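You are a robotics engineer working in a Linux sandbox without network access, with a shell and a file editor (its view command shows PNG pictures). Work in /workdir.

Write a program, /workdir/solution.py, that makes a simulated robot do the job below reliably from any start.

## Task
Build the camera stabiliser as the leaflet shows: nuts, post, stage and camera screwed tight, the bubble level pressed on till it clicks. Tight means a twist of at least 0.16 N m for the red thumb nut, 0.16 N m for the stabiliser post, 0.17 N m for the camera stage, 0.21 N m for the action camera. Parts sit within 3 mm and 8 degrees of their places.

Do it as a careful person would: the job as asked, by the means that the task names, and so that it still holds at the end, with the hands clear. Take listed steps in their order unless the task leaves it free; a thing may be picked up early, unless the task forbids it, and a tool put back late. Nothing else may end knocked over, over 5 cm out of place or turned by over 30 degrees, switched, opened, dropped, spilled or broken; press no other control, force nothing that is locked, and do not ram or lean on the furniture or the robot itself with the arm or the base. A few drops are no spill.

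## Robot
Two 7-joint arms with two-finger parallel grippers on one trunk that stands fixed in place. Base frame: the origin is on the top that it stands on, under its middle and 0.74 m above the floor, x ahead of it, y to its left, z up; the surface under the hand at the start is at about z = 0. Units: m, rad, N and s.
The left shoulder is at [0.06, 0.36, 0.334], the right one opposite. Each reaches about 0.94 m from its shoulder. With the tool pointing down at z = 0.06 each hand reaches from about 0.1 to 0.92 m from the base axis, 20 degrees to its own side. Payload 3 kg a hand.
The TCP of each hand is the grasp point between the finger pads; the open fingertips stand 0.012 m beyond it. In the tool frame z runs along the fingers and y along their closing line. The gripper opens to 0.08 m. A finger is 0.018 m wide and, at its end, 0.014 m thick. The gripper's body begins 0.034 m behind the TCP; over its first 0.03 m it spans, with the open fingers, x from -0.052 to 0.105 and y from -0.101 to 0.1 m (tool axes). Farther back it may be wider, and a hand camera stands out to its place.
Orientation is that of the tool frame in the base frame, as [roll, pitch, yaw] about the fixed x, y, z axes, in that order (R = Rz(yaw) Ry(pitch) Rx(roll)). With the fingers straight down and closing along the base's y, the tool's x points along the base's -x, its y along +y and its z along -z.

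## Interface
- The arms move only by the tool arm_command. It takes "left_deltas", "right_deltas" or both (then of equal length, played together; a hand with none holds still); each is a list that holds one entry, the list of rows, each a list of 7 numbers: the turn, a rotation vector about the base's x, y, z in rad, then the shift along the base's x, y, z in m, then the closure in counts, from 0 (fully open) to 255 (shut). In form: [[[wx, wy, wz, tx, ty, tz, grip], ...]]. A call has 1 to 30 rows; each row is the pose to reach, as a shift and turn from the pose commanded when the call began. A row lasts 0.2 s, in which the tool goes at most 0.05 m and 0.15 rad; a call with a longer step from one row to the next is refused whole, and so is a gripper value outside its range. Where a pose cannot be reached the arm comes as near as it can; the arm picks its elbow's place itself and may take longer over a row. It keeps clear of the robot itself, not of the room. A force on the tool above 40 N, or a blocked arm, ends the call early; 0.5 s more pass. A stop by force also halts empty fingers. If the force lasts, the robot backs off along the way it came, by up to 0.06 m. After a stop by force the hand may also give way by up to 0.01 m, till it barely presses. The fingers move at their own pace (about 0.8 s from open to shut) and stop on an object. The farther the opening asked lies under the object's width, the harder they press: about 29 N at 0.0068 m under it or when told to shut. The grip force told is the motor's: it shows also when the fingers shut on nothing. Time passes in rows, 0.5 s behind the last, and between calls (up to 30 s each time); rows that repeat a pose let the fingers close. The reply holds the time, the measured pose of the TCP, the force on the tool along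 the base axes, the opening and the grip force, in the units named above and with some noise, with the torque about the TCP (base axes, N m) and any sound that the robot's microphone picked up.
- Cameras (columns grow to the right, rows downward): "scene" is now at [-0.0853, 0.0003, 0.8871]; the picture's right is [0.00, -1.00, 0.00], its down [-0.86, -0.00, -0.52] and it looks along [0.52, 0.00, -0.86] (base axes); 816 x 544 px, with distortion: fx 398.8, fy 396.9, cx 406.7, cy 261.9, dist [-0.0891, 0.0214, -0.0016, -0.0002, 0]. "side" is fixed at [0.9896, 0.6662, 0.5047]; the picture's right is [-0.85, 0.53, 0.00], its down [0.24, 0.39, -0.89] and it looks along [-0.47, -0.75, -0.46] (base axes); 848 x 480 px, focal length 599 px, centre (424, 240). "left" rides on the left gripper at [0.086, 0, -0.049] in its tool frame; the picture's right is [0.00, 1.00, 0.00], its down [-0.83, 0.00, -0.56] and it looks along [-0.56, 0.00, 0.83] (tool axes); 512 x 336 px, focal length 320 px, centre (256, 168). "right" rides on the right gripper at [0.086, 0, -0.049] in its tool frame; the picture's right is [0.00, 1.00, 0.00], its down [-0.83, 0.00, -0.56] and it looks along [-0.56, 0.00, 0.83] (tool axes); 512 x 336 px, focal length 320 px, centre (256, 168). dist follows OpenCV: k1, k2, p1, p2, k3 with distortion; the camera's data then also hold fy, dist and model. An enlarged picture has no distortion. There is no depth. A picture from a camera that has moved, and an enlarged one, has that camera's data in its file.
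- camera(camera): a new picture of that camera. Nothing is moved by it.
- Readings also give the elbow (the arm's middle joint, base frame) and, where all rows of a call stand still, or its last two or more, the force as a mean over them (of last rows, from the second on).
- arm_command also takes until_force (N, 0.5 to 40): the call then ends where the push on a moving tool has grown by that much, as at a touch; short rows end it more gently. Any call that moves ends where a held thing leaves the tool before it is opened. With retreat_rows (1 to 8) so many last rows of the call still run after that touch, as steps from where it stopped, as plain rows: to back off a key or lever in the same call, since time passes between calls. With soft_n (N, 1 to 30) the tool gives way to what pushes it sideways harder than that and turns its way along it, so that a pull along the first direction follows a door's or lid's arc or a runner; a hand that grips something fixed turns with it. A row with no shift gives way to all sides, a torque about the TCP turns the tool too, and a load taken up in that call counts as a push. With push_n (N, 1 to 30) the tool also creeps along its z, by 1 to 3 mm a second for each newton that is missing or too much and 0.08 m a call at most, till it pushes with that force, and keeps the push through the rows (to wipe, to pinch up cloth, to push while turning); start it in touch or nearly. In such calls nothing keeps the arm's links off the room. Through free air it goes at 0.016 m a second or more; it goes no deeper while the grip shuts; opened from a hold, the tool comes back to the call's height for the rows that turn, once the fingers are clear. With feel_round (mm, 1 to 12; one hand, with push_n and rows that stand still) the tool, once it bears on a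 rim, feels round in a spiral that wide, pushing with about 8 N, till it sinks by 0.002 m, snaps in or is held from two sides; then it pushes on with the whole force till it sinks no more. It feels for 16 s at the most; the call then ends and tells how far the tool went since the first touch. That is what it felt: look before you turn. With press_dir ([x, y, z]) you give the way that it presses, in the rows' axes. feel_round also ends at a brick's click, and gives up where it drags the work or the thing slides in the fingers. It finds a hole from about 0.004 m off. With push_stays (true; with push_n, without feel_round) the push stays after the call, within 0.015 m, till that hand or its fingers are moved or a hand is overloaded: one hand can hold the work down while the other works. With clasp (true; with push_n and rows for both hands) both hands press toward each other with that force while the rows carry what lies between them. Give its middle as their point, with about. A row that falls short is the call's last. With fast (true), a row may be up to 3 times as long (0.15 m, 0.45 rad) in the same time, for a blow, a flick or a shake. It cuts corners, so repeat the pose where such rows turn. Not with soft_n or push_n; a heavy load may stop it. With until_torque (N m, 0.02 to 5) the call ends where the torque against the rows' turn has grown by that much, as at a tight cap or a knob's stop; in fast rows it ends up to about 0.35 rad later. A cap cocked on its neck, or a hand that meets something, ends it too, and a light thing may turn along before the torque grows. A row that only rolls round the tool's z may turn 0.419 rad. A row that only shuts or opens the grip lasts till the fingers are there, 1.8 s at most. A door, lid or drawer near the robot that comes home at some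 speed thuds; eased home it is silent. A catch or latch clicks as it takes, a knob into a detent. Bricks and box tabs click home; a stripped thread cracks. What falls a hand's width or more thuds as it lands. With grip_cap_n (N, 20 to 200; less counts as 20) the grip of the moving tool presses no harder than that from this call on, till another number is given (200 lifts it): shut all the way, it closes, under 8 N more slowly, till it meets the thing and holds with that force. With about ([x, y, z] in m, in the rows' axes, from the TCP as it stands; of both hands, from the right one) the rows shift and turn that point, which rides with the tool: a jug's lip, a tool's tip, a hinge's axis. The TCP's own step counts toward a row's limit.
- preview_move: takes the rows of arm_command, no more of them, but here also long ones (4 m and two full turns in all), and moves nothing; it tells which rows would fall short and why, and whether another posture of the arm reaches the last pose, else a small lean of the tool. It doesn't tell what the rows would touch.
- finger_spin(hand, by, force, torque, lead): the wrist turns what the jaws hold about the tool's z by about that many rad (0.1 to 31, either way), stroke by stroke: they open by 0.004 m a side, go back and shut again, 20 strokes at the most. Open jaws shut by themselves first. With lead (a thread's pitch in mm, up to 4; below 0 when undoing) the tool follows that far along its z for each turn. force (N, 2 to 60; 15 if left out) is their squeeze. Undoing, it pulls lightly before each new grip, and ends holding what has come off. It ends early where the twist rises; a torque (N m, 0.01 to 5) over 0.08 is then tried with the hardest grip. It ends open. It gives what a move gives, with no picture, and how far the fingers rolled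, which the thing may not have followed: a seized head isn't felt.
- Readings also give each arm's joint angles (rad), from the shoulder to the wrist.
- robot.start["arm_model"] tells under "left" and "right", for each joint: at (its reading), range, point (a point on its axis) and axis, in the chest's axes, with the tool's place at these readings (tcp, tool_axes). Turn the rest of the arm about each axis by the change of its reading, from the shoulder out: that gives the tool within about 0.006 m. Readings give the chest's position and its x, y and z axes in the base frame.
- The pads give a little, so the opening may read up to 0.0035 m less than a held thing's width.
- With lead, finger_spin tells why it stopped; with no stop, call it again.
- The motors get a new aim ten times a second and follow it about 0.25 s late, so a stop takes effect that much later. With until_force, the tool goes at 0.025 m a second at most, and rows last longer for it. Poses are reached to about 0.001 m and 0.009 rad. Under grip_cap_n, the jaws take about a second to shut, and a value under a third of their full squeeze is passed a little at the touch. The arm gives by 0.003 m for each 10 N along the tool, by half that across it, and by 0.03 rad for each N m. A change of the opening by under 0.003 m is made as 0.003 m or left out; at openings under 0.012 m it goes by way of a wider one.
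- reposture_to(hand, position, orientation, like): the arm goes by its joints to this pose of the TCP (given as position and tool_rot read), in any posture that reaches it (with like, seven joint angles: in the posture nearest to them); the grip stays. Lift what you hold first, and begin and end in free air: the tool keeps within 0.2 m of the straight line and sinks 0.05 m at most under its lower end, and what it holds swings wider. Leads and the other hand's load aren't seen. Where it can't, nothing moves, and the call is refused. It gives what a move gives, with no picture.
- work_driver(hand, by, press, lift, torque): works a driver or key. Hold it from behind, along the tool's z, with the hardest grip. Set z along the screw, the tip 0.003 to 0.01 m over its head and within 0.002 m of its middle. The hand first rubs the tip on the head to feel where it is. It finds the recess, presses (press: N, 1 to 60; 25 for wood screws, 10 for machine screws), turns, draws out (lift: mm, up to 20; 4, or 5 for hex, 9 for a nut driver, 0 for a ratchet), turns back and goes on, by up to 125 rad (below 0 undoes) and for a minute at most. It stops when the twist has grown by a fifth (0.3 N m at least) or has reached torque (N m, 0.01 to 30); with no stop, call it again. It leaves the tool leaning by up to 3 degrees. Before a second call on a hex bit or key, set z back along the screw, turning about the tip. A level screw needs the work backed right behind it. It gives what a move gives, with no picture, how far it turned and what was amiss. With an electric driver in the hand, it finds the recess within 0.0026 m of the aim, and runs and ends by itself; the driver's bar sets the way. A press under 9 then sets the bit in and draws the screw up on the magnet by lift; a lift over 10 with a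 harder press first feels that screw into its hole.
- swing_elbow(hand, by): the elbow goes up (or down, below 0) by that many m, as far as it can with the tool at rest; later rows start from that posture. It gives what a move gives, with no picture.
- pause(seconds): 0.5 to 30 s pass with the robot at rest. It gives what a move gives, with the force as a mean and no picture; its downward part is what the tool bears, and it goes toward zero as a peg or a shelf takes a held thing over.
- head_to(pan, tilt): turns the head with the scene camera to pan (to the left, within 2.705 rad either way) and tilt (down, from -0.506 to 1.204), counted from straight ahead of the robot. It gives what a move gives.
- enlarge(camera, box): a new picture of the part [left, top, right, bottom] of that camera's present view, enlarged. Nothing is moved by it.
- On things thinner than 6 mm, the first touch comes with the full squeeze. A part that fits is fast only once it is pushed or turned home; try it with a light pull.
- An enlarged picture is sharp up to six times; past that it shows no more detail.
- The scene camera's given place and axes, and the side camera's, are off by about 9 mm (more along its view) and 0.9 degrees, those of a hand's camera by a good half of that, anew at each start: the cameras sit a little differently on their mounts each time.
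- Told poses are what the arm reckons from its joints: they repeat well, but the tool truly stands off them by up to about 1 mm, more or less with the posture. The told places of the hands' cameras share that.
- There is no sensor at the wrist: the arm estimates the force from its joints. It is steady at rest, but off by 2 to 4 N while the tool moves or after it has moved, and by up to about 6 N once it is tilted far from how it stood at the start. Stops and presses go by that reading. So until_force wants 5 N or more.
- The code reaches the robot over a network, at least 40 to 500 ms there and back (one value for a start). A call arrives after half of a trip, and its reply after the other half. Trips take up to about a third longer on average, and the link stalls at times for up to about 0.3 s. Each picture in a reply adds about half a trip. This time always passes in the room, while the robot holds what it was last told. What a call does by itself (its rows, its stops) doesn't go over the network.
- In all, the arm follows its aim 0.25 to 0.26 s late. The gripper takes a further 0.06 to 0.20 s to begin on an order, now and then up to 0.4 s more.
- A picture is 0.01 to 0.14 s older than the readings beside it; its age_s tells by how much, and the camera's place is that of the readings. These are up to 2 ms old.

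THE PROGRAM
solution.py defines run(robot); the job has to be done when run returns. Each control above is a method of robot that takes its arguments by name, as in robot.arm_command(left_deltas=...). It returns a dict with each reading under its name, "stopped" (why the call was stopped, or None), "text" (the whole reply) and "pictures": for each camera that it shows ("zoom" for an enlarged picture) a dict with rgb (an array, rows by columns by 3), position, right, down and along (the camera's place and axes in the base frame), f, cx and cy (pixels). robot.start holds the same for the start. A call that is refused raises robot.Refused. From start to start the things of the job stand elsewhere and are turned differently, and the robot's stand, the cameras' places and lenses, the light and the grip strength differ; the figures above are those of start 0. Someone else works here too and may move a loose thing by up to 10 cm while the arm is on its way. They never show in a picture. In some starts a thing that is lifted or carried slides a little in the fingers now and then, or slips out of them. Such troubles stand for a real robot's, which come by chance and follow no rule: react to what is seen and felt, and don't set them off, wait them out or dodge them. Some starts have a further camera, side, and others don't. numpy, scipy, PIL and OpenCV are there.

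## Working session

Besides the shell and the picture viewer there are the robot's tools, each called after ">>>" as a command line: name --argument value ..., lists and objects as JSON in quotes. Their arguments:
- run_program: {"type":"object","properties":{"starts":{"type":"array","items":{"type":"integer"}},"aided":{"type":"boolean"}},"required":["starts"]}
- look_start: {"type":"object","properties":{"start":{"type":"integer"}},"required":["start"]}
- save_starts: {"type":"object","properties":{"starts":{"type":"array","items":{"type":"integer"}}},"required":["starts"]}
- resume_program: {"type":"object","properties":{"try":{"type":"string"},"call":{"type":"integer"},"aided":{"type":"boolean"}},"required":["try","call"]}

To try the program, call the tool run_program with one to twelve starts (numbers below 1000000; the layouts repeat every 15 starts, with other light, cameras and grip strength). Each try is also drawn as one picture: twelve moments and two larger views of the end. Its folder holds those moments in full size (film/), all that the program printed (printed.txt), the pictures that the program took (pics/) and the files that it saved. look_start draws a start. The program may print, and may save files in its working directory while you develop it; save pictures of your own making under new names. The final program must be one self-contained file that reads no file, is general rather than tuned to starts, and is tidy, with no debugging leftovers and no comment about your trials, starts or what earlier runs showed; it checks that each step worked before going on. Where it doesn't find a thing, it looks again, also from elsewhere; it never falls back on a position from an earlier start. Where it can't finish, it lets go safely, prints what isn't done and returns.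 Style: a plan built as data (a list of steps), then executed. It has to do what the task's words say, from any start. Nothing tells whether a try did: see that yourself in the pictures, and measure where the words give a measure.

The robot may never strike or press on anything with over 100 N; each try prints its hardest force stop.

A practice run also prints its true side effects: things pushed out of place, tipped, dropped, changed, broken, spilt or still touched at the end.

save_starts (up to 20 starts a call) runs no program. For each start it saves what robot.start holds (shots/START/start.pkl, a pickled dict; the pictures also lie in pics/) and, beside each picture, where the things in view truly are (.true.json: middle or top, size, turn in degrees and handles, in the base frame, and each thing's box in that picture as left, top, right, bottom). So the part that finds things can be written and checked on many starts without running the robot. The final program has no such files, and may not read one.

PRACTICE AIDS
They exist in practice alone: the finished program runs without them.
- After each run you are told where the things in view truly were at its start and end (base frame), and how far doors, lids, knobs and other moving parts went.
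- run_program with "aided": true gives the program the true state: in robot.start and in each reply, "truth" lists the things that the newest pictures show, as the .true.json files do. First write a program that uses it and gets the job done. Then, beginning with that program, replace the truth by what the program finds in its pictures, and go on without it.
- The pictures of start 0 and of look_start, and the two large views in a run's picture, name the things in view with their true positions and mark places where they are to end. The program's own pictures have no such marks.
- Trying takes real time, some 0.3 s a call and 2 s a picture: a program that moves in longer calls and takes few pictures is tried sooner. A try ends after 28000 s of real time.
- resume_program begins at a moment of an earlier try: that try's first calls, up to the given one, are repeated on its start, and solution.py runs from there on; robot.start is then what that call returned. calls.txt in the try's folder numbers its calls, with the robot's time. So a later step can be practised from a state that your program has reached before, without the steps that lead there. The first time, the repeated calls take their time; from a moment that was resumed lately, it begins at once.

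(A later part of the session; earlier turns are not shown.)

```bash
cd /workdir; cat src/c_vision.py
```

```text
# ---------------------------------------------------------------------------- vision

ANY = (-1e3, -999, 999, 1e3)
COLOURS = {  # hue, saturation and value, each rising, level and falling, with the mat as reference
    "dark": (ANY, ANY, (-1, 0, 0.28, 0.40)),
    "steel": (ANY, (-1, 0, 0.14, 0.24), (0.18, 0.28, 9, 10)),
    "brass": ((36, 40, 85, 95), (0.26, 0.40, 9, 10), (0.12, 0.22, 9, 10)),
    "dull brass": ((30, 34, 85, 95), (0.62, 0.72, 9, 10), (0.12, 0.22, 9, 10)),
    "glint": ((50, 60, 100, 125), (0.12, 0.19, 9, 10), (0.70, 0.85, 9, 10)),
    "red": ((-25, -15, 11, 17), (0.40, 0.55, 9, 10), (0.08, 0.15, 9, 10)),
    "orange": ((9, 15, 27, 33), (0.48, 0.60, 9, 10), (0.10, 0.18, 9, 10)),
    "green": ((62, 72, 125, 140), (0.35, 0.50, 9, 10), (0.12, 0.25, 9, 10)),
    "blue": ((180, 195, 240, 255), (0.35, 0.50, 9, 10), (0.06, 0.12, 9, 10)),
    "wood": ((24, 30, 42, 47), (0.30, 0.40, 0.65, 0.78), (0.12, 0.22, 9, 10)),
    "paper": (ANY, (-1, 0, 0.16, 0.24), (0.50, 0.65, 9, 10)),
    "mat": ((38, 44, 62, 75), (0.10, 0.17, 0.29, 0.36), (0.25, 0.40, 0.8, 1.0)),
}
MAT_COLOUR = np.array([0.57, 0.55, 0.44])
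DIRECTIONS = 8
PLAUSIBLE, CLEAR = 0.18, 0.38  # scores of likeness
HAIR, CLOSE, WIDE = 1.2 * MM, 4 * MM, 18 * MM  # margins to obstacles


def grid(xs, ys, z):
    return np.array(list(product(np.arange(*xs), np.arange(*ys), [z])))


def camera_pose(picture):
    axes = np.column_stack([picture["right"], picture["down"], picture["along"]])
    return Pose(picture["position"], Rotation.from_matrix(axes).as_matrix())


class View:
    """A picture, with its camera's pose corrected by the mount's error."""

    def __init__(self, picture, mount, mat_colour):
        self.told = camera_pose(picture)
        self.pose, self.mat_colour = self.told @ mount, mat_colour
        self.in_the_way = []
        self.f, self.centre = picture["f"], np.array([picture["cx"], picture["cy"]]) - 0.5
        self.rgb = cv2.GaussianBlur(picture["rgb"].astype("f4"), (0, 0), 0.9)
        self.tones = np.sqrt(self.rgb * 255 + 400)
        self.size = np.array(self.rgb.shape[1::-1])

    @property
    def eye(self):
        return self.pose.p

    def project(self, points, pose=None):
        Q = (pose or self.pose).local(points)
        return self.centre + self.f * Q[..., :2] / np.maximum(Q[..., 2:], 1e-3)

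    def shows(self, pixels, margin=3):
        return ((pixels > margin) & (pixels < self.size - 1 - margin)).all(-1)

    def scale(self, point):
        """Metres to a pixel."""
        return norm(point - self.eye) / self.f

    def on_plane(self, pixels, z):
        rays = np.insert((pixels - self.centre) / self.f, 2, 1, axis=-1) @ self.pose.R.T
        return self.eye + rays * (z - self.eye[2]) / rays[..., 2:]

    def colour_at(self, points):
        pixels = self.project(points)
        u, v = pixels[self.shows(pixels)].round().astype(int).T
        return np.median(self.rgb[v, u], axis=0)

    def middle_of(self, colour, points):
        """The pixel in the middle of those points that have a colour."""
        pixels = self.project(points)
        pixels = pixels[self.shows(pixels)]
        u, v = pixels.round().astype(int).T
        return np.average(pixels, axis=0, weights=self.colour_map(colour)[v, u] + 1e-3)

    @cached_property
    def colour_maps(self):
        hsv = cv2.cvtColor(self.rgb * (MAT_COLOUR / self.mat_colour).astype("f4"), cv2.COLOR_RGB2HSV)
        channels = (hsv[..., 0] + 60) % 360 - 60, hsv[..., 1], hsv[..., 2]
        maps = {name: np.prod([np.minimum((c - a) / (b - a), (e - c) / (e - d)).clip(0, 1)
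                               for c, (a, b, d, e) in zip(channels, ranges)], axis=0)
                for name, ranges in COLOURS.items()}
        maps["brass"] = np.max([maps["brass"], maps["dull brass"], maps["glint"]], axis=0)
        return np.array(list(maps.values()))

    def colour_map(self, colour):
        return self.colour_maps[list(COLOURS).index(colour)]

    def only(self, colour):
        """This view with nothing in it but the patches of one colour."""
        view = copy(self)
        view.tones = cv2.merge([cv2.GaussianBlur(self.colour_map(colour), (0, 0), 1.5) * 60] * 3)
        return view

    @cached_property
    def edge_maps(self):
        """For each direction of an edge, how clearly one runs near each pixel."""
        gx, gy = (cv2.Sobel(self.tones, cv2.CV_32F, *d, scale=1 / 8) for d in ((1, 0), (0, 1)))
        xx, xy, yy = (gx * gx).sum(2), (gx * gy).sum(2), (gy * gy).sum(2)
        energy = xx + yy + 1e-6
        strength = energy / (energy + 30)
        maps = []
        for angle in np.arange(DIRECTIONS) * np.pi / DIRECTIONS:
            c, s = float(np.cos(angle)), float(np.sin(angle))
            aligned = (s * s * xx - 2 * s * c * xy + c * c * yy) / energy
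            maps.append(cv2.GaussianBlur(strength * aligned ** 4, (0, 0), 1.0))
        return np.array(maps)

    def tangents(self, points, directions):
        pixels = self.project(points)
        return pixels, unit(self.project(points + 1e-4 * directions) - pixels)

    def edges_near(self, points, directions, reach):
        """The picture's edges across from the model's: their pixels, normals and weights."""
        pixels, along = self.tangents(points, directions)
        across = along[:, ::-1] * (1, -1)
        span = max(2.0, reach / self.scale(points.mean(0)))
        offsets = np.arange(-np.ceil(span) - 2, np.ceil(span) + 3)
        grid = (pixels[:, None, None] + offsets[:, None, None] * across[:, None, None]
                + np.array([[-1.5], [0], [1.5]]) * along[:, None, None])
        profile = cv2.remap(self.tones, grid.reshape(len(points), -1, 2).astype("f4"), None, cv2.INTER_LINEAR,
                            borderMode=cv2.BORDER_REPLICATE).reshape(len(points), -1, 3, 3).mean(2)
        slope = norm(profile[:, 2:] - profile[:, :-2]) / 2
        before, here, after, offsets = slope[:, :-2], slope[:, 1:-1], slope[:, 2:], offsets[2:-2]
        peaks = (here >= after) & (here > before)
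        best = np.arange(len(points)), np.argmax(peaks * np.sqrt(here) * np.exp(-0.7 * (offsets / span) ** 2), 1)
        a, b, c = before[best], here[best], after[best]
        shift = offsets[best[1]] + np.clip((a - c) / 2 / np.minimum(a - 2 * b + c, -1e-6), -0.5, 0.5)
        return pixels + shift[:, None] * across, across, np.clip((b - 1) / 5, 0, 1) * peaks.any(1)

    def in_sight(self, points, others):
        return self.shows(self.project(points)) & ~hidden(points, self.eye, [*others, *self.in_the_way])


def spacing(kind):
    return max(1.5 * MM, kind.radius / 40)


def fit(things, views, reaches, give, others=(), mount=False):
    """Moves the things as one, so that their edges meet those in the pictures.

    `reaches` are the search widths in mm, pass by pass. `give` is how far the present pose may
    be off: along x, y, z in mm and about them in degrees. With `mount`, the error of the camera's
    mount is found as well, given to the views and returned.
    """
    give = np.r_[give, [10, 10, 10, 1, 1, 1] * mount] * np.tile(np.repeat([MM, DEG], 3), 1 + mount)
    middle = np.mean([t.centre for t in things], axis=0)
    error, moved = views[0].told.inverse() @ views[0].pose, np.zeros(len(give))
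    for reach in reaches:
        found = []
        for view, thing in product(views, things):
            points, tangents = thing.outline(view.eye, spacing(thing.kind))
            seen = view.in_sight(points, [t for t in (*things, *others) if t is not thing])
            if seen.any():
                found.append((view, points[seen], *view.edges_near(points[seen], tangents[seen], reach * MM)))
        if not found:
            break

        def changes(x):
            x = x * give
            motion = Pose().turned(x[3:6], middle).shifted(x[:3])
            return motion, error @ Pose(x[6:9], turn(x[9:])) if mount else None

        def misses(x):
            motion, fixed = changes(x)
            return np.concatenate([((view.project(motion(points), fixed and view.told @ fixed) - pixels) * across)
                                   .sum(1) * view.scale(middle) / MM for view, points, pixels, across, _ in found])

        x = np.zeros(len(give))
        miss, trust = misses(x), np.concatenate([f[-1] for f in found])
        J = np.column_stack([(misses(1e-3 * e) - miss) / 1e-3 for e in np.eye(len(x))])
        for share in (0.6, 0.6, 0.3, 0.3, 0.3):
            weights = trust / (1 + ((miss + J @ x) / (share * reach)) ** 2) / reach
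            x = -np.linalg.solve(J.T @ (J * weights[:, None]) + np.eye(len(x)), J.T @ (weights * miss) + moved)
        motion, fixed = changes(x)
        middle, moved = motion(middle), moved + x
        for thing in things:
            thing.pose = motion @ thing.pose
        if mount:
            error = fixed
            for view in views:
                view.pose = view.told @ error
    return error


def likeness(thing, views, others=()):
    """From 0 to 1: how well the thing's edges and colours agree with the pictures."""
    edges, colours, total = [], [], 0
    for view in views:
        points, tangents = thing.outline(view.eye, spacing(thing.kind))
        seen = view.in_sight(points, others)
        total += len(points)
        if seen.any():
            slack = max(0.4 * MM, 0.9 * view.scale(thing.centre), thing.kind.radius / 150)
            pixels, _, trust = view.edges_near(points[seen], tangents[seen], 1.5 * slack)
            miss = norm(pixels - view.project(points[seen])) * view.scale(thing.centre)
            edges.extend(trust * np.exp(-(miss / slack) ** 2))
            points, colour = thing.face(view.eye)
            seen = view.in_sight(points, others)
            u, v = view.project(points[seen]).round().astype(int).T
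            colours.extend(view.colour_maps[colour[seen], v, u])
    if not edges or not colours:
        return 0.0
    return np.mean(edges) * (0.2 + 0.8 * np.mean(colours)) * min(1, 1.5 * len(edges) / total)


def slide(view, thing, others, window):
    """Shifts the thing to where the picture looks most like it, and scores it there."""
    points, tangents = thing.outline(view.eye, max(2.5 * MM, thing.kind.radius / 25))
    seen = ~hidden(points, view.eye, others)
    pixels, along = view.tangents(points[seen], tangents[seen])
    direction = np.round(np.arctan2(along[:, 1], along[:, 0]) / np.pi * DIRECTIONS).astype(int) % DIRECTIONS
    skin, colour = thing.face(view.eye)
    shown = ~hidden(skin, view.eye, others)
    if min(seen.mean(), shown.mean()) < 0.3:
        return
    span = int(window / view.scale(thing.centre))
    shifts = np.array(list(product(np.arange(-span, span + 1, 1 if span < 12 else 2), repeat=2)))

    def mean(maps, layer, at):
        u, v = (np.clip(at[:, k, None].round().astype(int) + shifts[:, k], 0, view.size[k] - 1) for k in (0, 1))
        return maps[layer[:, None], v, u].mean(0)

    scores = (mean(view.edge_maps, direction, pixels)
              * (0.1 + mean(view.colour_maps, colour[shown], view.project(skin[shown]))))
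    target = view.on_plane(view.project(thing.centre) + shifts[scores.argmax()], thing.centre[2])
    thing.pose, thing.score = thing.pose.shifted(target - thing.centre), scores.max()


def blobs(view, kind, region):
    """Pixels where the picture has a patch of the kind's colour and size, the clearest first."""
    solid = kind.solids[0]
    size = np.sort(solid.half)[1] / view.scale(view.on_plane(view.size / 2, 0))
    shrink = max(1.0, size / 6)
    colours = {solid.colour, "steel" if kind is STAGE else "green" if kind is LEVEL else solid.colour}

    def blurred(image, by):
        image = cv2.resize(image, None, fx=1 / shrink, fy=1 / shrink, interpolation=cv2.INTER_AREA)
        return cv2.GaussianBlur(image, (0, 0), by * size / shrink)

    match = np.max([view.colour_map(c) for c in colours], axis=0)
    enclosed = np.sort([blurred(edges, 1.0) for edges in view.edge_maps], axis=0)[:5].mean(0)
    match = (blurred(match, 0.7) - blurred(match, 1.8)) * enclosed / (enclosed + 0.02)
    v, u = np.nonzero((match == cv2.dilate(match, np.ones((5, 5)))) & (match > 0.02))
    pixels = ((np.c_[u, v] + 0.5) * shrink - 0.5)[np.argsort(-match[v, u])]
    return pixels[region(view.on_plane(pixels, MAT_HEIGHT + min(kind.height / 2, 0.03)))]


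class Bench:
    """What is known to stand on the bench."""

    def __init__(self):
        self.clear()

    def clear(self):
        self.mat, self.fixtures, self.built, self.loose = None, [], [], []

    @property
    def things(self):
        return [t for t in (self.mat, *self.fixtures, *self.built, *self.loose) if t]

    def outside(self, points):
        """How far points lie beyond the mat's edge, seen from above."""
        return (np.abs(self.mat.pose.local(points)[..., :2]) - MAT.solids[1].half[:2]).max(-1)

    def in_area(self, points):
        return self.outside(points) < 0.16

    @property
    def foot(self):
        return self.built[0]

    @contextmanager
    def without(self, thing):
        things = self.loose if thing in self.loose else self.built
        index = things.index(thing)
        things.remove(thing)
        try:
            yield
        finally:
            things.insert(index, thing)

    def apart_from(self, *things):
        return [t for t in self.things if t not in things]

    def is_clear(self, spheres, margin, close_to=()):
        """Whether spheres keep a margin; near some things, and then the ground, a hair is enough."""
        centres, radii = spheres[:, :3], spheres[:, 3]
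        if (centres[:, 2] - radii).min() < (HAIR if close_to else margin):
            return False
        for thing in self.things:
            needed = radii + (HAIR if close_to and thing in (self.mat, *close_to) else margin)
            near = (norm(centres - thing.centre) < thing.kind.radius + needed) & (centres[:, 2] < thing.top + needed)
            if near.any() and (thing.distance(centres[near]) < needed[near]).any():
                return False
        return True

    def intrusion(self, spheres):
        """How far spheres reach into the clutter that may lie to the left and right of the mat."""
        beyond = np.abs(self.mat.pose.local(spheres[:, :3])[:, 0]) - MAT.solids[1].half[0] - 0.07
        return max(0.0, (np.minimum(beyond, 0.11 - spheres[:, 2]) + spheres[:, 3]).max())

    def height_over_ground(self, kind, pose):
        points = pose(kind.hull)
        on_mat = self.outside(points) < 0 if self.mat else kind is not MAT
        return (points[:, 2] - MAT_HEIGHT * on_mat).min()

    def rest(self, view, kind, pose):
        """The pose, moved along the line of sight till the thing lies on the ground."""
        for _ in range(3):
            sight = view.eye - pose(kind.centre)
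            pose = pose.shifted(-sight / sight[2] * self.height_over_ground(kind, pose))
        return pose

    def attitudes(self, kind, place):
        """The orientations in which a kind can lie at a place; upright comes first."""
        if kind in (MAT, LEAFLET):
            return [turn(Z * (90 + a) * DEG) for a in range(-15, 16, 3)]
        found, step = [], 22.5 if kind.round and kind.radius < 0.05 else 15
        for up in kind.rests:
            yaws = [0] if kind.round and abs(up[2]) == 1 else np.arange(0, 180 if kind.reversible else 360, step)
            found += [turn(Z * yaw * DEG) @ turn(swing(up, Z)) for yaw in yaws]
        if kind.round and abs(self.outside(place)) < kind.radius + 0.008:
            beyond = self.mat.pose.local(place)[:2]
            near = np.abs(beyond) > MAT.solids[1].half[:2] - kind.radius - 0.008
            for out in {(near[0], 0), (0, near[1]), tuple(near)} - {(0, 0)}:
                axis = np.cross(Z, self.mat.pose.R[:, :2] @ unit(np.sign(beyond) * out))
                found += [turn(axis * a * DEG) @ turn(swing(up, Z))
                          for a in (14, 26, 38, 50) for up in kind.rests if abs(up[2]) == 1]
        return found

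    def candidates(self, view, kind, pixel, others, only_upright=False):
        """The likeliest ways for a kind to lie at a pixel, fitted and scored."""
        anchor = kind.solids[0]
        place = view.on_plane(pixel, MAT_HEIGHT + anchor.pose.p[2])
        window = np.clip(anchor.half.max() - 0.4 * np.median(anchor.half), 0.009, 0.07)
        found = []
        for R in self.attitudes(kind, place)[:1 if only_upright else None]:
            found.append(Thing(kind, self.rest(view, kind, Pose(place - R @ anchor.pose.p, R))))
            slide(view, found[-1], others, window)
        found = sorted(found, key=lambda t: -t.score)[:4]
        for thing in found:
            standing = thing.pose.tilt < DEG
            lean = 0 if standing and (kind.round or kind.radius > 0.1) else 6
            coarse = max(1, kind.radius / 0.06)
            if window > 0.03:
                slide(view, thing, others, window / 2)
            for reaches in ((4 * coarse, 3 * coarse), (2 * coarse, 1.5)):
                thing.pose = self.rest(view, kind, thing.pose)
                fit([thing], [view], reaches, (10, 10, 0, lean, lean, 10), others)
            thing.score = likeness(thing, [view], others) * (1 if standing else 0.92)
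        return sorted(found, key=lambda t: -t.score)

    def recognise(self, views, wanted, region, known):
        """Finds up to the wanted number of each kind, apart from the known things."""
        found = []
        for big, only_upright, needed in ((True, False, PLAUSIBLE), (False, True, CLEAR), (False, False, PLAUSIBLE)):
            others, guesses = [*known, *found], []
            lacking = {k: n - sum(t.kind is k for t in found) for k, n in wanted.items() if (k.radius > 0.035) == big}
            for view, kind in product(views, lacking):
                pixels = blobs(view, kind, region)
                pixels = pixels[~hidden(view.on_plane(pixels, 0.015), view.eye, others)]
                for pixel in pixels[:lacking[kind] + (4 if big else 10)] if lacking[kind] else ():
                    if big and any(t.kind is kind and t.score > CLEAR for t, _ in guesses):
                        break
                    guesses.append((self.candidates(view, kind, pixel, others, only_upright)[0], view))
            accepted = []
            for guess, view in sorted(guesses, key=lambda g: -g[0].score):
                points = guess.pose(guess.kind.hull)
                taken = hidden(points + 0.2 * (points - view.eye), view.eye, accepted).mean() > 0.6
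                clash = any((t.distance(points) < -2 * MM).mean() > 0.04 or norm(t.centre - guess.centre) < 0.01
                            for t in (*others, *accepted) if t.kind is not MAT)
                if guess.score > needed and lacking[guess.kind] and region(guess.centre) and not (taken or clash):
                    accepted.append(guess)
                    lacking[guess.kind] -= 1
            found += accepted
        return found
```

```bash
cd /workdir; cat src/d_arm.py src/e_grasps.py
```

```text
# ---------------------------------------------------------------------------- the robot

FULL_GAP, FINGERTIP, PALM = 0.08, 0.012, 0.034
DOWN = np.diag([-1.0, 1.0, -1.0])
ROW_SHIFT, ROW_TURN, ROW_ROLL, MOST_ROWS = 0.045, 0.14, 0.41, 30
REST_POSTURE = [-0.35, -0.52, -0.32, 2.48, -0.17, 1.15, 0.03]
SAFE_HEIGHT = 0.38


@lru_cache(maxsize=None)
def hand_spheres(gap_mm):
    """Spheres that fill the hand: rows of x, y, z and radius in the tool's frame."""
    rows = []
    for side, z in product((1, -1), (10, 4, -2, -8, -15, -22, -29)):
        thickness = 14 + 0.28 * (10 - z)
        rows += [(x, side * (gap_mm / 2 + y), z, 2) for x in (-7, 7) for y in (2, thickness - 2)]
        rows += [(0, side * (gap_mm + thickness) / 2, min(z, 5), 7)]
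    rows += [(x, y, -47, 13) for x in (-9, 9) for y in np.linspace(-89, 89, 16)]
    rows += [(0, y, z, 30) for z in (-66, -84) for y in np.linspace(-73, 73, 9)]
    rows += [(-38, y, z, 16) for y in (-8, 8) for z in (-63, -74)]
    rows += [(94, 0, -62, 25), (74, 0, -75, 15), (55, 0, -86, 15), (36, 0, -93, 15)]
    rows += [(0, y, -132, 32) for y in (-60, 60)] + [(0, 0, z, 50) for z in range(-130, -290, -30)]
    return np.array(rows) * MM


def placed(spheres, poses):
    return np.vstack([np.c_[pose(spheres[:, :3]), spheres[:, 3]] for pose in poses])


def hand_at(pose, gap):
    return placed(hand_spheres(round(gap / MM)), [pose])


def lean_and_roll(a, b):
    """The turn from a to b, split into a swing of the z axis and a roll about it."""
    lean = swing(a.axis, b.axis)
    return lean, turn_vector(b.R @ (turn(lean) @ a.R).T) @ b.axis


def line(a, b, shift=ROW_SHIFT, angle=ROW_TURN, winding=0):
    """Evenly spaced poses after a, up to b, with so many more whole rolls on the way."""
    lean, roll = lean_and_roll(a, b)
    roll += winding * 2 * np.pi
    count = int(max(norm(b.p - a.p) / shift, np.hypot(norm(lean), roll) / angle)) + 1
    return [Pose(a.p + (b.p - a.p) * s, turn(lean * s) @ turn(a.axis * roll * s) @ a.R)
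            for s in np.arange(1, count + 1) / count]


def raised(pose, height):
    return pose.shifted(Z * max(0.0, height - pose.p[2]))


class Chain:
    """The kinematics of an arm."""

    def __init__(self, model, chest):
        self.zero, self.range = np.array(model["at"]), np.array(model["range"])
        self.points, self.axes = chest(model["point"]), unit(np.array(model["axis"])) @ chest.R.T
        self.tool = chest @ Pose(model["tcp"], Rotation.from_matrix(np.transpose(model["tool_axes"])).as_matrix())

    def forward(self, q):
        """The tool's pose, and a point on each joint's axis with its direction."""
        link, points, axes = Pose(), [], []
        for point, axis, angle in zip(self.points, self.axes, q - self.zero):
            points.append(link(point))
            axes.append(link.R @ axis)
            R = turn(axis * angle)
            link = link @ Pose(point - R @ point, R)
        return link @ self.tool, np.array(points), np.array(axes)

    def follow(self, q, poses):
        """The last posture and the spheres that the arm sweeps; no posture if out of reach."""
        swept = []
        for pose in poses:
            before = q
            for _ in range(2):
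                tool, points, axes = self.forward(q)
                J = np.vstack([np.cross(axes, tool.p - points).T, axes.T])
                miss = np.r_[pose.p - tool.p, cv2.Rodrigues(pose.R @ tool.R.T)[0].ravel()]
                q = q + J.T @ np.linalg.solve(J @ J.T + 1e-6 * np.eye(6), miss)
            at_limit = (q < self.range[:, 0] + 0.08) & (q < before) | (q > self.range[:, 1] - 0.08) & (q > before)
            if at_limit.any() or q[3] < min(0.7, before[3]) or np.abs(q - before).max() > 0.4:
                return None, None
            forearm = np.linspace(points[3], points[5], 6)
            swept += [np.linspace(points[1], points[3], 5), forearm + 0.04 * axes[5], forearm - 0.04 * axes[5],
                      points[6:]]
        return q, np.insert(np.vstack(swept), 3, 0.06, axis=1)


class Course:
    """A motion that is played through on the models. It is false once it has met an obstacle."""

    def __init__(self, arm, gap=None):
        self.arm, self.pose, self.q, self.load = arm, arm.pose, arm.q, arm.load
        self.gap, self.rows, self.in_reach = gap or arm.gap, [], True

    def __bool__(self):
        return self.q is not None

    def but(self, **changes):
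        course = copy(self)
        vars(course).update(changes)
        return course

    def is_clear(self, poses, margin, close_to=()):
        spheres = hand_spheres(round(self.gap / MM))
        if self.load and not close_to:
            hull = self.load.hull[::len(self.load.kind.hull) // 80 + 1]
            spheres = np.vstack([spheres, np.insert(hull, 3, MM, axis=1)])
        return self.arm.bench.is_clear(placed(spheres, poses), margin, close_to)

    def straight(self, goal, margin=CLOSE, close_to=(), winding=0):
        if not (self and self.is_clear([goal], margin, close_to)
                and self.is_clear(line(self.pose, goal, 0.01, 0.08, winding), margin, close_to)):
            return self.but(q=None)
        rows = line(self.pose, goal, winding=winding)
        q, links = self.arm.chain.follow(self.q, rows)
        if q is None or not self.arm.bench.is_clear(links, margin):
            return self.but(q=None, in_reach=q is not None)
        return self.but(pose=goal, q=q, rows=[*self.rows, *rows, goal])

    def travel(self, goal, margin=WIDE):
        """Up, across and down, as low as the things on the way allow."""
        if not self or not self.is_clear([goal], CLOSE):
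            return self.but(q=None)
        for winding in (0, -np.sign(lean_and_roll(self.pose, goal)[1])):
            lowest = min(self.pose.p[2], goal.p[2])
            for height in np.arange(lowest, max(lowest, SAFE_HEIGHT) + 0.05, 0.04):
                up, over = raised(self.pose, height), raised(goal, height)
                course = self.straight(up, HAIR) if height > self.pose.p[2] else self
                course = course.straight(over, margin, winding=winding)
                course = course.straight(goal) if height > goal.p[2] else course
                if course:
                    return course
                if not course.in_reach:
                    break
        return self.but(q=None)

    def roll_room(self, sense):
        """How far the wrist can still roll, anticlockwise (1) or clockwise (-1) seen from above."""
        rising = int(sense * self.arm.chain.forward(self.q)[2][6, 2] > 0)
        return max(0.0, abs(self.arm.chain.range[6, rising] - self.q[6]) - 0.15)


class Camera:
    def __init__(self, robot, name, bench):
        self.robot, self.name, self.bench = robot, name, bench
        picture = robot.start["pictures"][name]
        self.f, self.size = picture["f"], np.array(picture["rgb"].shape[1::-1])
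        self.centre = np.array([picture["cx"], picture["cy"]])
        self.mount, self.mat_colour = Pose(), MAT_COLOUR * 255

    def snap(self, told, points):
        """An enlarged view of some points, from the camera's told pose."""
        local = (told @ self.mount).local(points)
        pixels = np.clip(self.centre + self.f * local[:, :2] / np.maximum(local[:, 2:], 0.01), 0, self.size)
        half = self.size / 2 * np.clip((np.ptp(pixels, axis=0) / self.size).max(), 1 / 6, 1)
        middle = np.clip((pixels.min(0) + pixels.max(0)) / 2, half, self.size - half)
        box = np.r_[middle - half, middle + half].round().astype(int).tolist()
        return View(self.robot.enlarge(camera=self.name, box=box)["pictures"]["zoom"], self.mount, self.mat_colour)

    def balance(self, view):
        """Takes the mat's colour from a view that shows enough of it."""
        pixels = np.array(list(product(np.linspace(0.05, 0.95, 16), repeat=2))) * view.size
        points = view.on_plane(pixels, MAT_HEIGHT + MM)
        bare = (self.bench.outside(points) < -0.015) & view.in_sight(points, self.bench.things)
        if bare.mean() > 0.25:
            view.mat_colour = self.mat_colour = view.colour_at(points[bare])
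        return view


class Arm:
    def __init__(self, robot, side, bench):
        self.robot, self.side, self.bench, start = robot, side, bench, robot.start
        chest = Pose(start["chest position"], np.transpose(start["chest axes"]))
        self.chain = Chain(start["arm_model"][side], chest)
        self.shoulder = self.chain.points[1]
        self.read(start)
        self.aim, self.closure = self.pose, 0.0  # what was last commanded
        self.load = None                         # the held part, in the tool's frame
        self.camera, self.calibrated = Camera(robot, side, bench), False
        self.lens = self.pose.inverse() @ camera_pose(start["pictures"][side])
        outward = np.sign(self.shoulder[1])
        self.berth = Pose(self.shoulder * (1, 1, 0) + (0.3, 0.26 * outward, 0.36), turn(Z * 0.6 * outward) @ DOWN)

    def read(self, reply):
        def own(name):
            return np.array(reply[f"{self.side}_{name}"])

        self.pose = Pose(own("position"), Rotation.from_euler("xyz", own("tool_rot")).as_matrix())
        self.q, self.gap = own("joint angles"), float(own("finger_gap"))
        self.force, self.torque = own("wrist_force"), own("ft_torque")
        self.text = reply["text"]

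    def follow(self, poses, **options):
        """Sends poses as rows. Returns why the arm was stopped, if it was."""
        for first in range(0, len(poses), MOST_ROWS):
            chunk = poses[first:first + MOST_ROWS]
            rows = [[*turn_vector(pose.R @ self.aim.R.T).tolist(), *(pose.p - self.aim.p).tolist(), self.closure]
                    for pose in chunk]
            reply = self.robot.arm_command(**{f"{self.side}_deltas": [rows]}, **options)
            self.read(reply)
            if reply["stopped"] and "until_force" in options and len(poses) > 1:
                way = unit(chunk[-1].p - self.aim.p)
                self.aim = self.aim.shifted(way * (way @ (self.pose.p - self.aim.p)))
            else:
                self.aim = self.pose if reply["stopped"] or "push_n" in options else chunk[-1]
            if self.load and self.gap < 0.004:
                name, self.load = self.load.kind.name, None
                raise Failed(f"the {name} slipped out of the fingers")
            if reply["stopped"]:
                return reply["stopped"]
        return None

    def go(self, goal, shift=ROW_SHIFT, **options):
        return self.follow(line(self.aim, goal, shift), **options)

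    def run(self, course):
        if not course:
            raise Failed("found no free way")
        if not self.load:
            self.closure = closure_for(course.gap)
        self.relax()
        if self.follow(course.rows) or norm(self.pose.p - course.pose.p) > 0.006:
            raise Failed("the arm was held up on its way")

    def relax(self):
        """In free air: takes the measured pose for the commanded one if the two have parted."""
        if norm(self.pose.p - self.aim.p) > 1.3 * MM or norm(turn_vector(self.pose.R @ self.aim.R.T)) > 0.6 * DEG:
            self.aim = self.pose

    def settle(self, goal, tip):
        """Comes down to a pose in free air, and again till a point of the tool is well placed."""
        self.go(goal, 0.01)
        for _ in range(2):
            miss = (self.pose(tip) - goal(tip)) * (1, 1, 0)
            if norm(miss) > 0.5 * MM:
                self.aim = self.aim.shifted(0.7 * miss)
                self.follow([goal.shifted(Z * z * MM) for z in (6, 6, 3, 0)])

    def set_gap(self, gap):
        self.closure = closure_for(gap)
        self.follow([self.aim])

    def roll(self, angle, rate=ROW_ROLL, sink=0.0, about=None, **options):
        """Turns about the upright through a point, or through the tool, and sinks meanwhile."""
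        about = self.aim.p if about is None else about
        if norm((about - self.aim.p)[:2]) > 0.1 * MM or angle_between(self.aim.axis, -Z) > DEG:
            rate = min(rate, ROW_TURN)
        count = int(abs(angle) / rate) + 1
        return self.follow([self.aim.turned(Z * angle * s, about).shifted(-Z * sink * s)
                            for s in np.arange(1, count + 1) / count], **options)

    def snap(self, points):
        view = self.camera.snap(self.pose @ self.lens, points)
        view.tool = view.told @ self.lens.inverse()
        view.in_the_way = [Thing(FINGER, view.tool @ upright(Y * side * self.gap / 2, np.arccos(side)))
                           for side in (1, -1)]
        return self.camera.balance(view)

    def park(self):
        """Takes the hand out of the head camera's view and the other arm's way."""
        if norm(self.pose.p - self.berth.p) > 0.01:
            self.aim = self.pose
            inward = unit((self.shoulder - self.pose.p) * (1, 1, 0))
            beyond_reach = max(0.0, norm((self.shoulder - self.pose.p)[:2]) - 0.65)
            self.go(raised(self.pose, SAFE_HEIGHT - 0.1))
            self.go(raised(self.pose, SAFE_HEIGHT).shifted(inward * beyond_reach))
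            angles = Rotation.from_matrix(self.berth.R).as_euler("xyz")
            self.read(self.robot.reposture_to(hand=self.side, position=self.berth.p.tolist(),
                                              orientation=angles.tolist(), like=REST_POSTURE))
            self.aim = self.pose


def closure_for(gap):
    return float(np.clip(255 * (1 - gap / FULL_GAP), 0, 255))

# ---------------------------------------------------------------------------- taking and laying down

BACK_OFF = 0.055


@dataclass
class Grasp:
    pose: Pose
    gap: float
    width: float
    load: Thing               # the part in the tool's frame
    margin: float
    cost: float

    @property
    def before(self):
        return self.pose.shifted(-self.pose.axis * BACK_OFF)


def tool_axes(thing, grip):
    """The orientations in which the fingers can close on a grip."""
    axis = thing.pose.axis
    if grip.axis is None:
        level = unit(swing(Z, axis)) if abs(axis[2]) < 0.999 else thing.pose.R[:, 0]
        closings = [turn(axis * a * DEG) @ level for a in range(0, 360, 15)]
    else:
        closings = [sign * thing.pose.R @ grip.axis for sign in (1, -1)]
    for y in closings:
        if abs(y[2]) < 0.6:
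            down = unit(y * y[2] - Z)
            leans = range(-60, 61, 10) if abs(y[2]) < 0.1 or grip.axis is not None else [0]
            for z in [turn(y * a * DEG) @ down for a in leans] + [-axis] * bool(abs(y @ axis) < 0.01 and axis[2] > 0.5):
                yield np.column_stack([np.cross(y, z), y, z])


def grasps(bench, thing, to_mount):
    """The free ways to take a thing, the best first; `to_mount` keeps those it can be mounted with."""
    found = []
    for grip in thing.kind.grips:
        for R in tool_axes(thing, grip):
            tilt = angle_between(R[:, 2], -thing.pose.axis) / DEG
            if to_mount and not (grip.tilt and grip.tilt[0] <= tilt <= grip.tilt[1]):
                continue
            for shallow, play in product((0, 3, 5, 7, 8.5, 9.5, 10.5), (14, 8)):
                if tilt < 1 and grip.at[2] + shallow < FINGERTIP / MM + grip.floor:
                    continue
                pose = Pose(thing.pose(np.array(grip.at) * MM) - R[:, 2] * shallow * MM, R)
                gap = min(FULL_GAP, (grip.width + play) * MM)
                if not bench.is_clear(hand_at(pose, gap), CLOSE, [thing]):
                    continue
                swept = np.vstack([hand_at(pose.shifted(-R[:, 2] * d), gap) for d in np.linspace(0, BACK_OFF, 7)])
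                margin = next((m for m in (WIDE, 0.01, CLOSE) if bench.is_clear(swept, m, [thing])), None)
                if margin:
                    cost = (0.5 * angle_between(R[:, 2], -Z) + abs(R[2, 1]) + 0.03 * shallow + 0.03 * (14 - play)
                            + 50 * (WIDE - margin) + 20 * bench.intrusion(swept))
                    load = thing.moved(pose.inverse())
                    found.append(Grasp(pose, gap, grip.width * MM, load, margin, cost))
                    break
    return sorted(found, key=lambda g: g.cost)


def landings(load, R, gap):
    """Ways to lay a held part down over the origin: (cost, tool pose), the best first.

    Rests from which the part can be mounted are cheap. It may be let go a little tilted or high.
    """
    kind, found = load.kind, []
    spins = [turn(Z * a * DEG) for a in range(0, 360, 15 if kind.round else 360)]
    for up in {tuple((spin @ rest).round(6)) for rest in (*kind.ready, *kind.rests) for spin in spins}:
        full = swing(R @ load.pose.R @ up, Z)
        to_go = min(angle_between(np.array(up), ready) for ready in kind.ready)
        for left in np.linspace(0, kind.steady * DEG, 5 if to_go < DEG else 1) if norm(full) < 2 else ():
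            tool = Pose(R=turn(full * max(0.0, 1 - left / max(norm(full), 1e-6))) @ R)
            part, hand = load.moved(tool), hand_at(tool, gap)
            lowest = part.hull[:, 2].min()
            drop = max(0.0, lowest - (hand[:, 2] - hand[:, 3]).min() + 2 * MM)
            if drop < 6 * MM and left <= norm(full):
                cost = 3 * to_go + 2 * left + 250 * drop + 0.1 * norm(full) + 0.5 * angle_between(tool.axis, -Z)
                found.append((cost, tool.shifted(-np.r_[part.centre[:2], lowest - drop])))
    return sorted(found, key=lambda f: f[0])


def free_spots(bench, kind, shoulder):
    """Bare places on the mat, well apart, the roomiest first. An arm should not pass the work to get there."""
    x, y = MAT.solids[1].half[:2] - kind.radius - 0.015
    spots = bench.mat.pose(grid((-x, x, 0.015), (-y, y, 0.015), MAT_HEIGHT))
    room = np.min([t.distance(spots + Z * min(t.top - 0.02, 0.09)) - (0.07 if t.top > 0.08 else 0)
                   for t in bench.apart_from(bench.mat)], axis=0) - kind.radius
    ways, work = (spots - shoulder)[:, :2], (bench.foot.centre - shoulder)[:2]
    passing = norm(work - ways * np.minimum(ways @ work / norm(ways) ** 2, 1)[:, None])
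    cost = 0.15 * np.abs(norm(ways) - 0.5) - np.minimum(room, 0.05) - np.minimum(passing, 0.18)
    chosen = []
    for spot in spots[np.argsort(cost)]:
        if len(chosen) < 12 and all(norm(spot - other) > 0.05 for other in chosen):
            chosen.append(spot)
    return chosen
```

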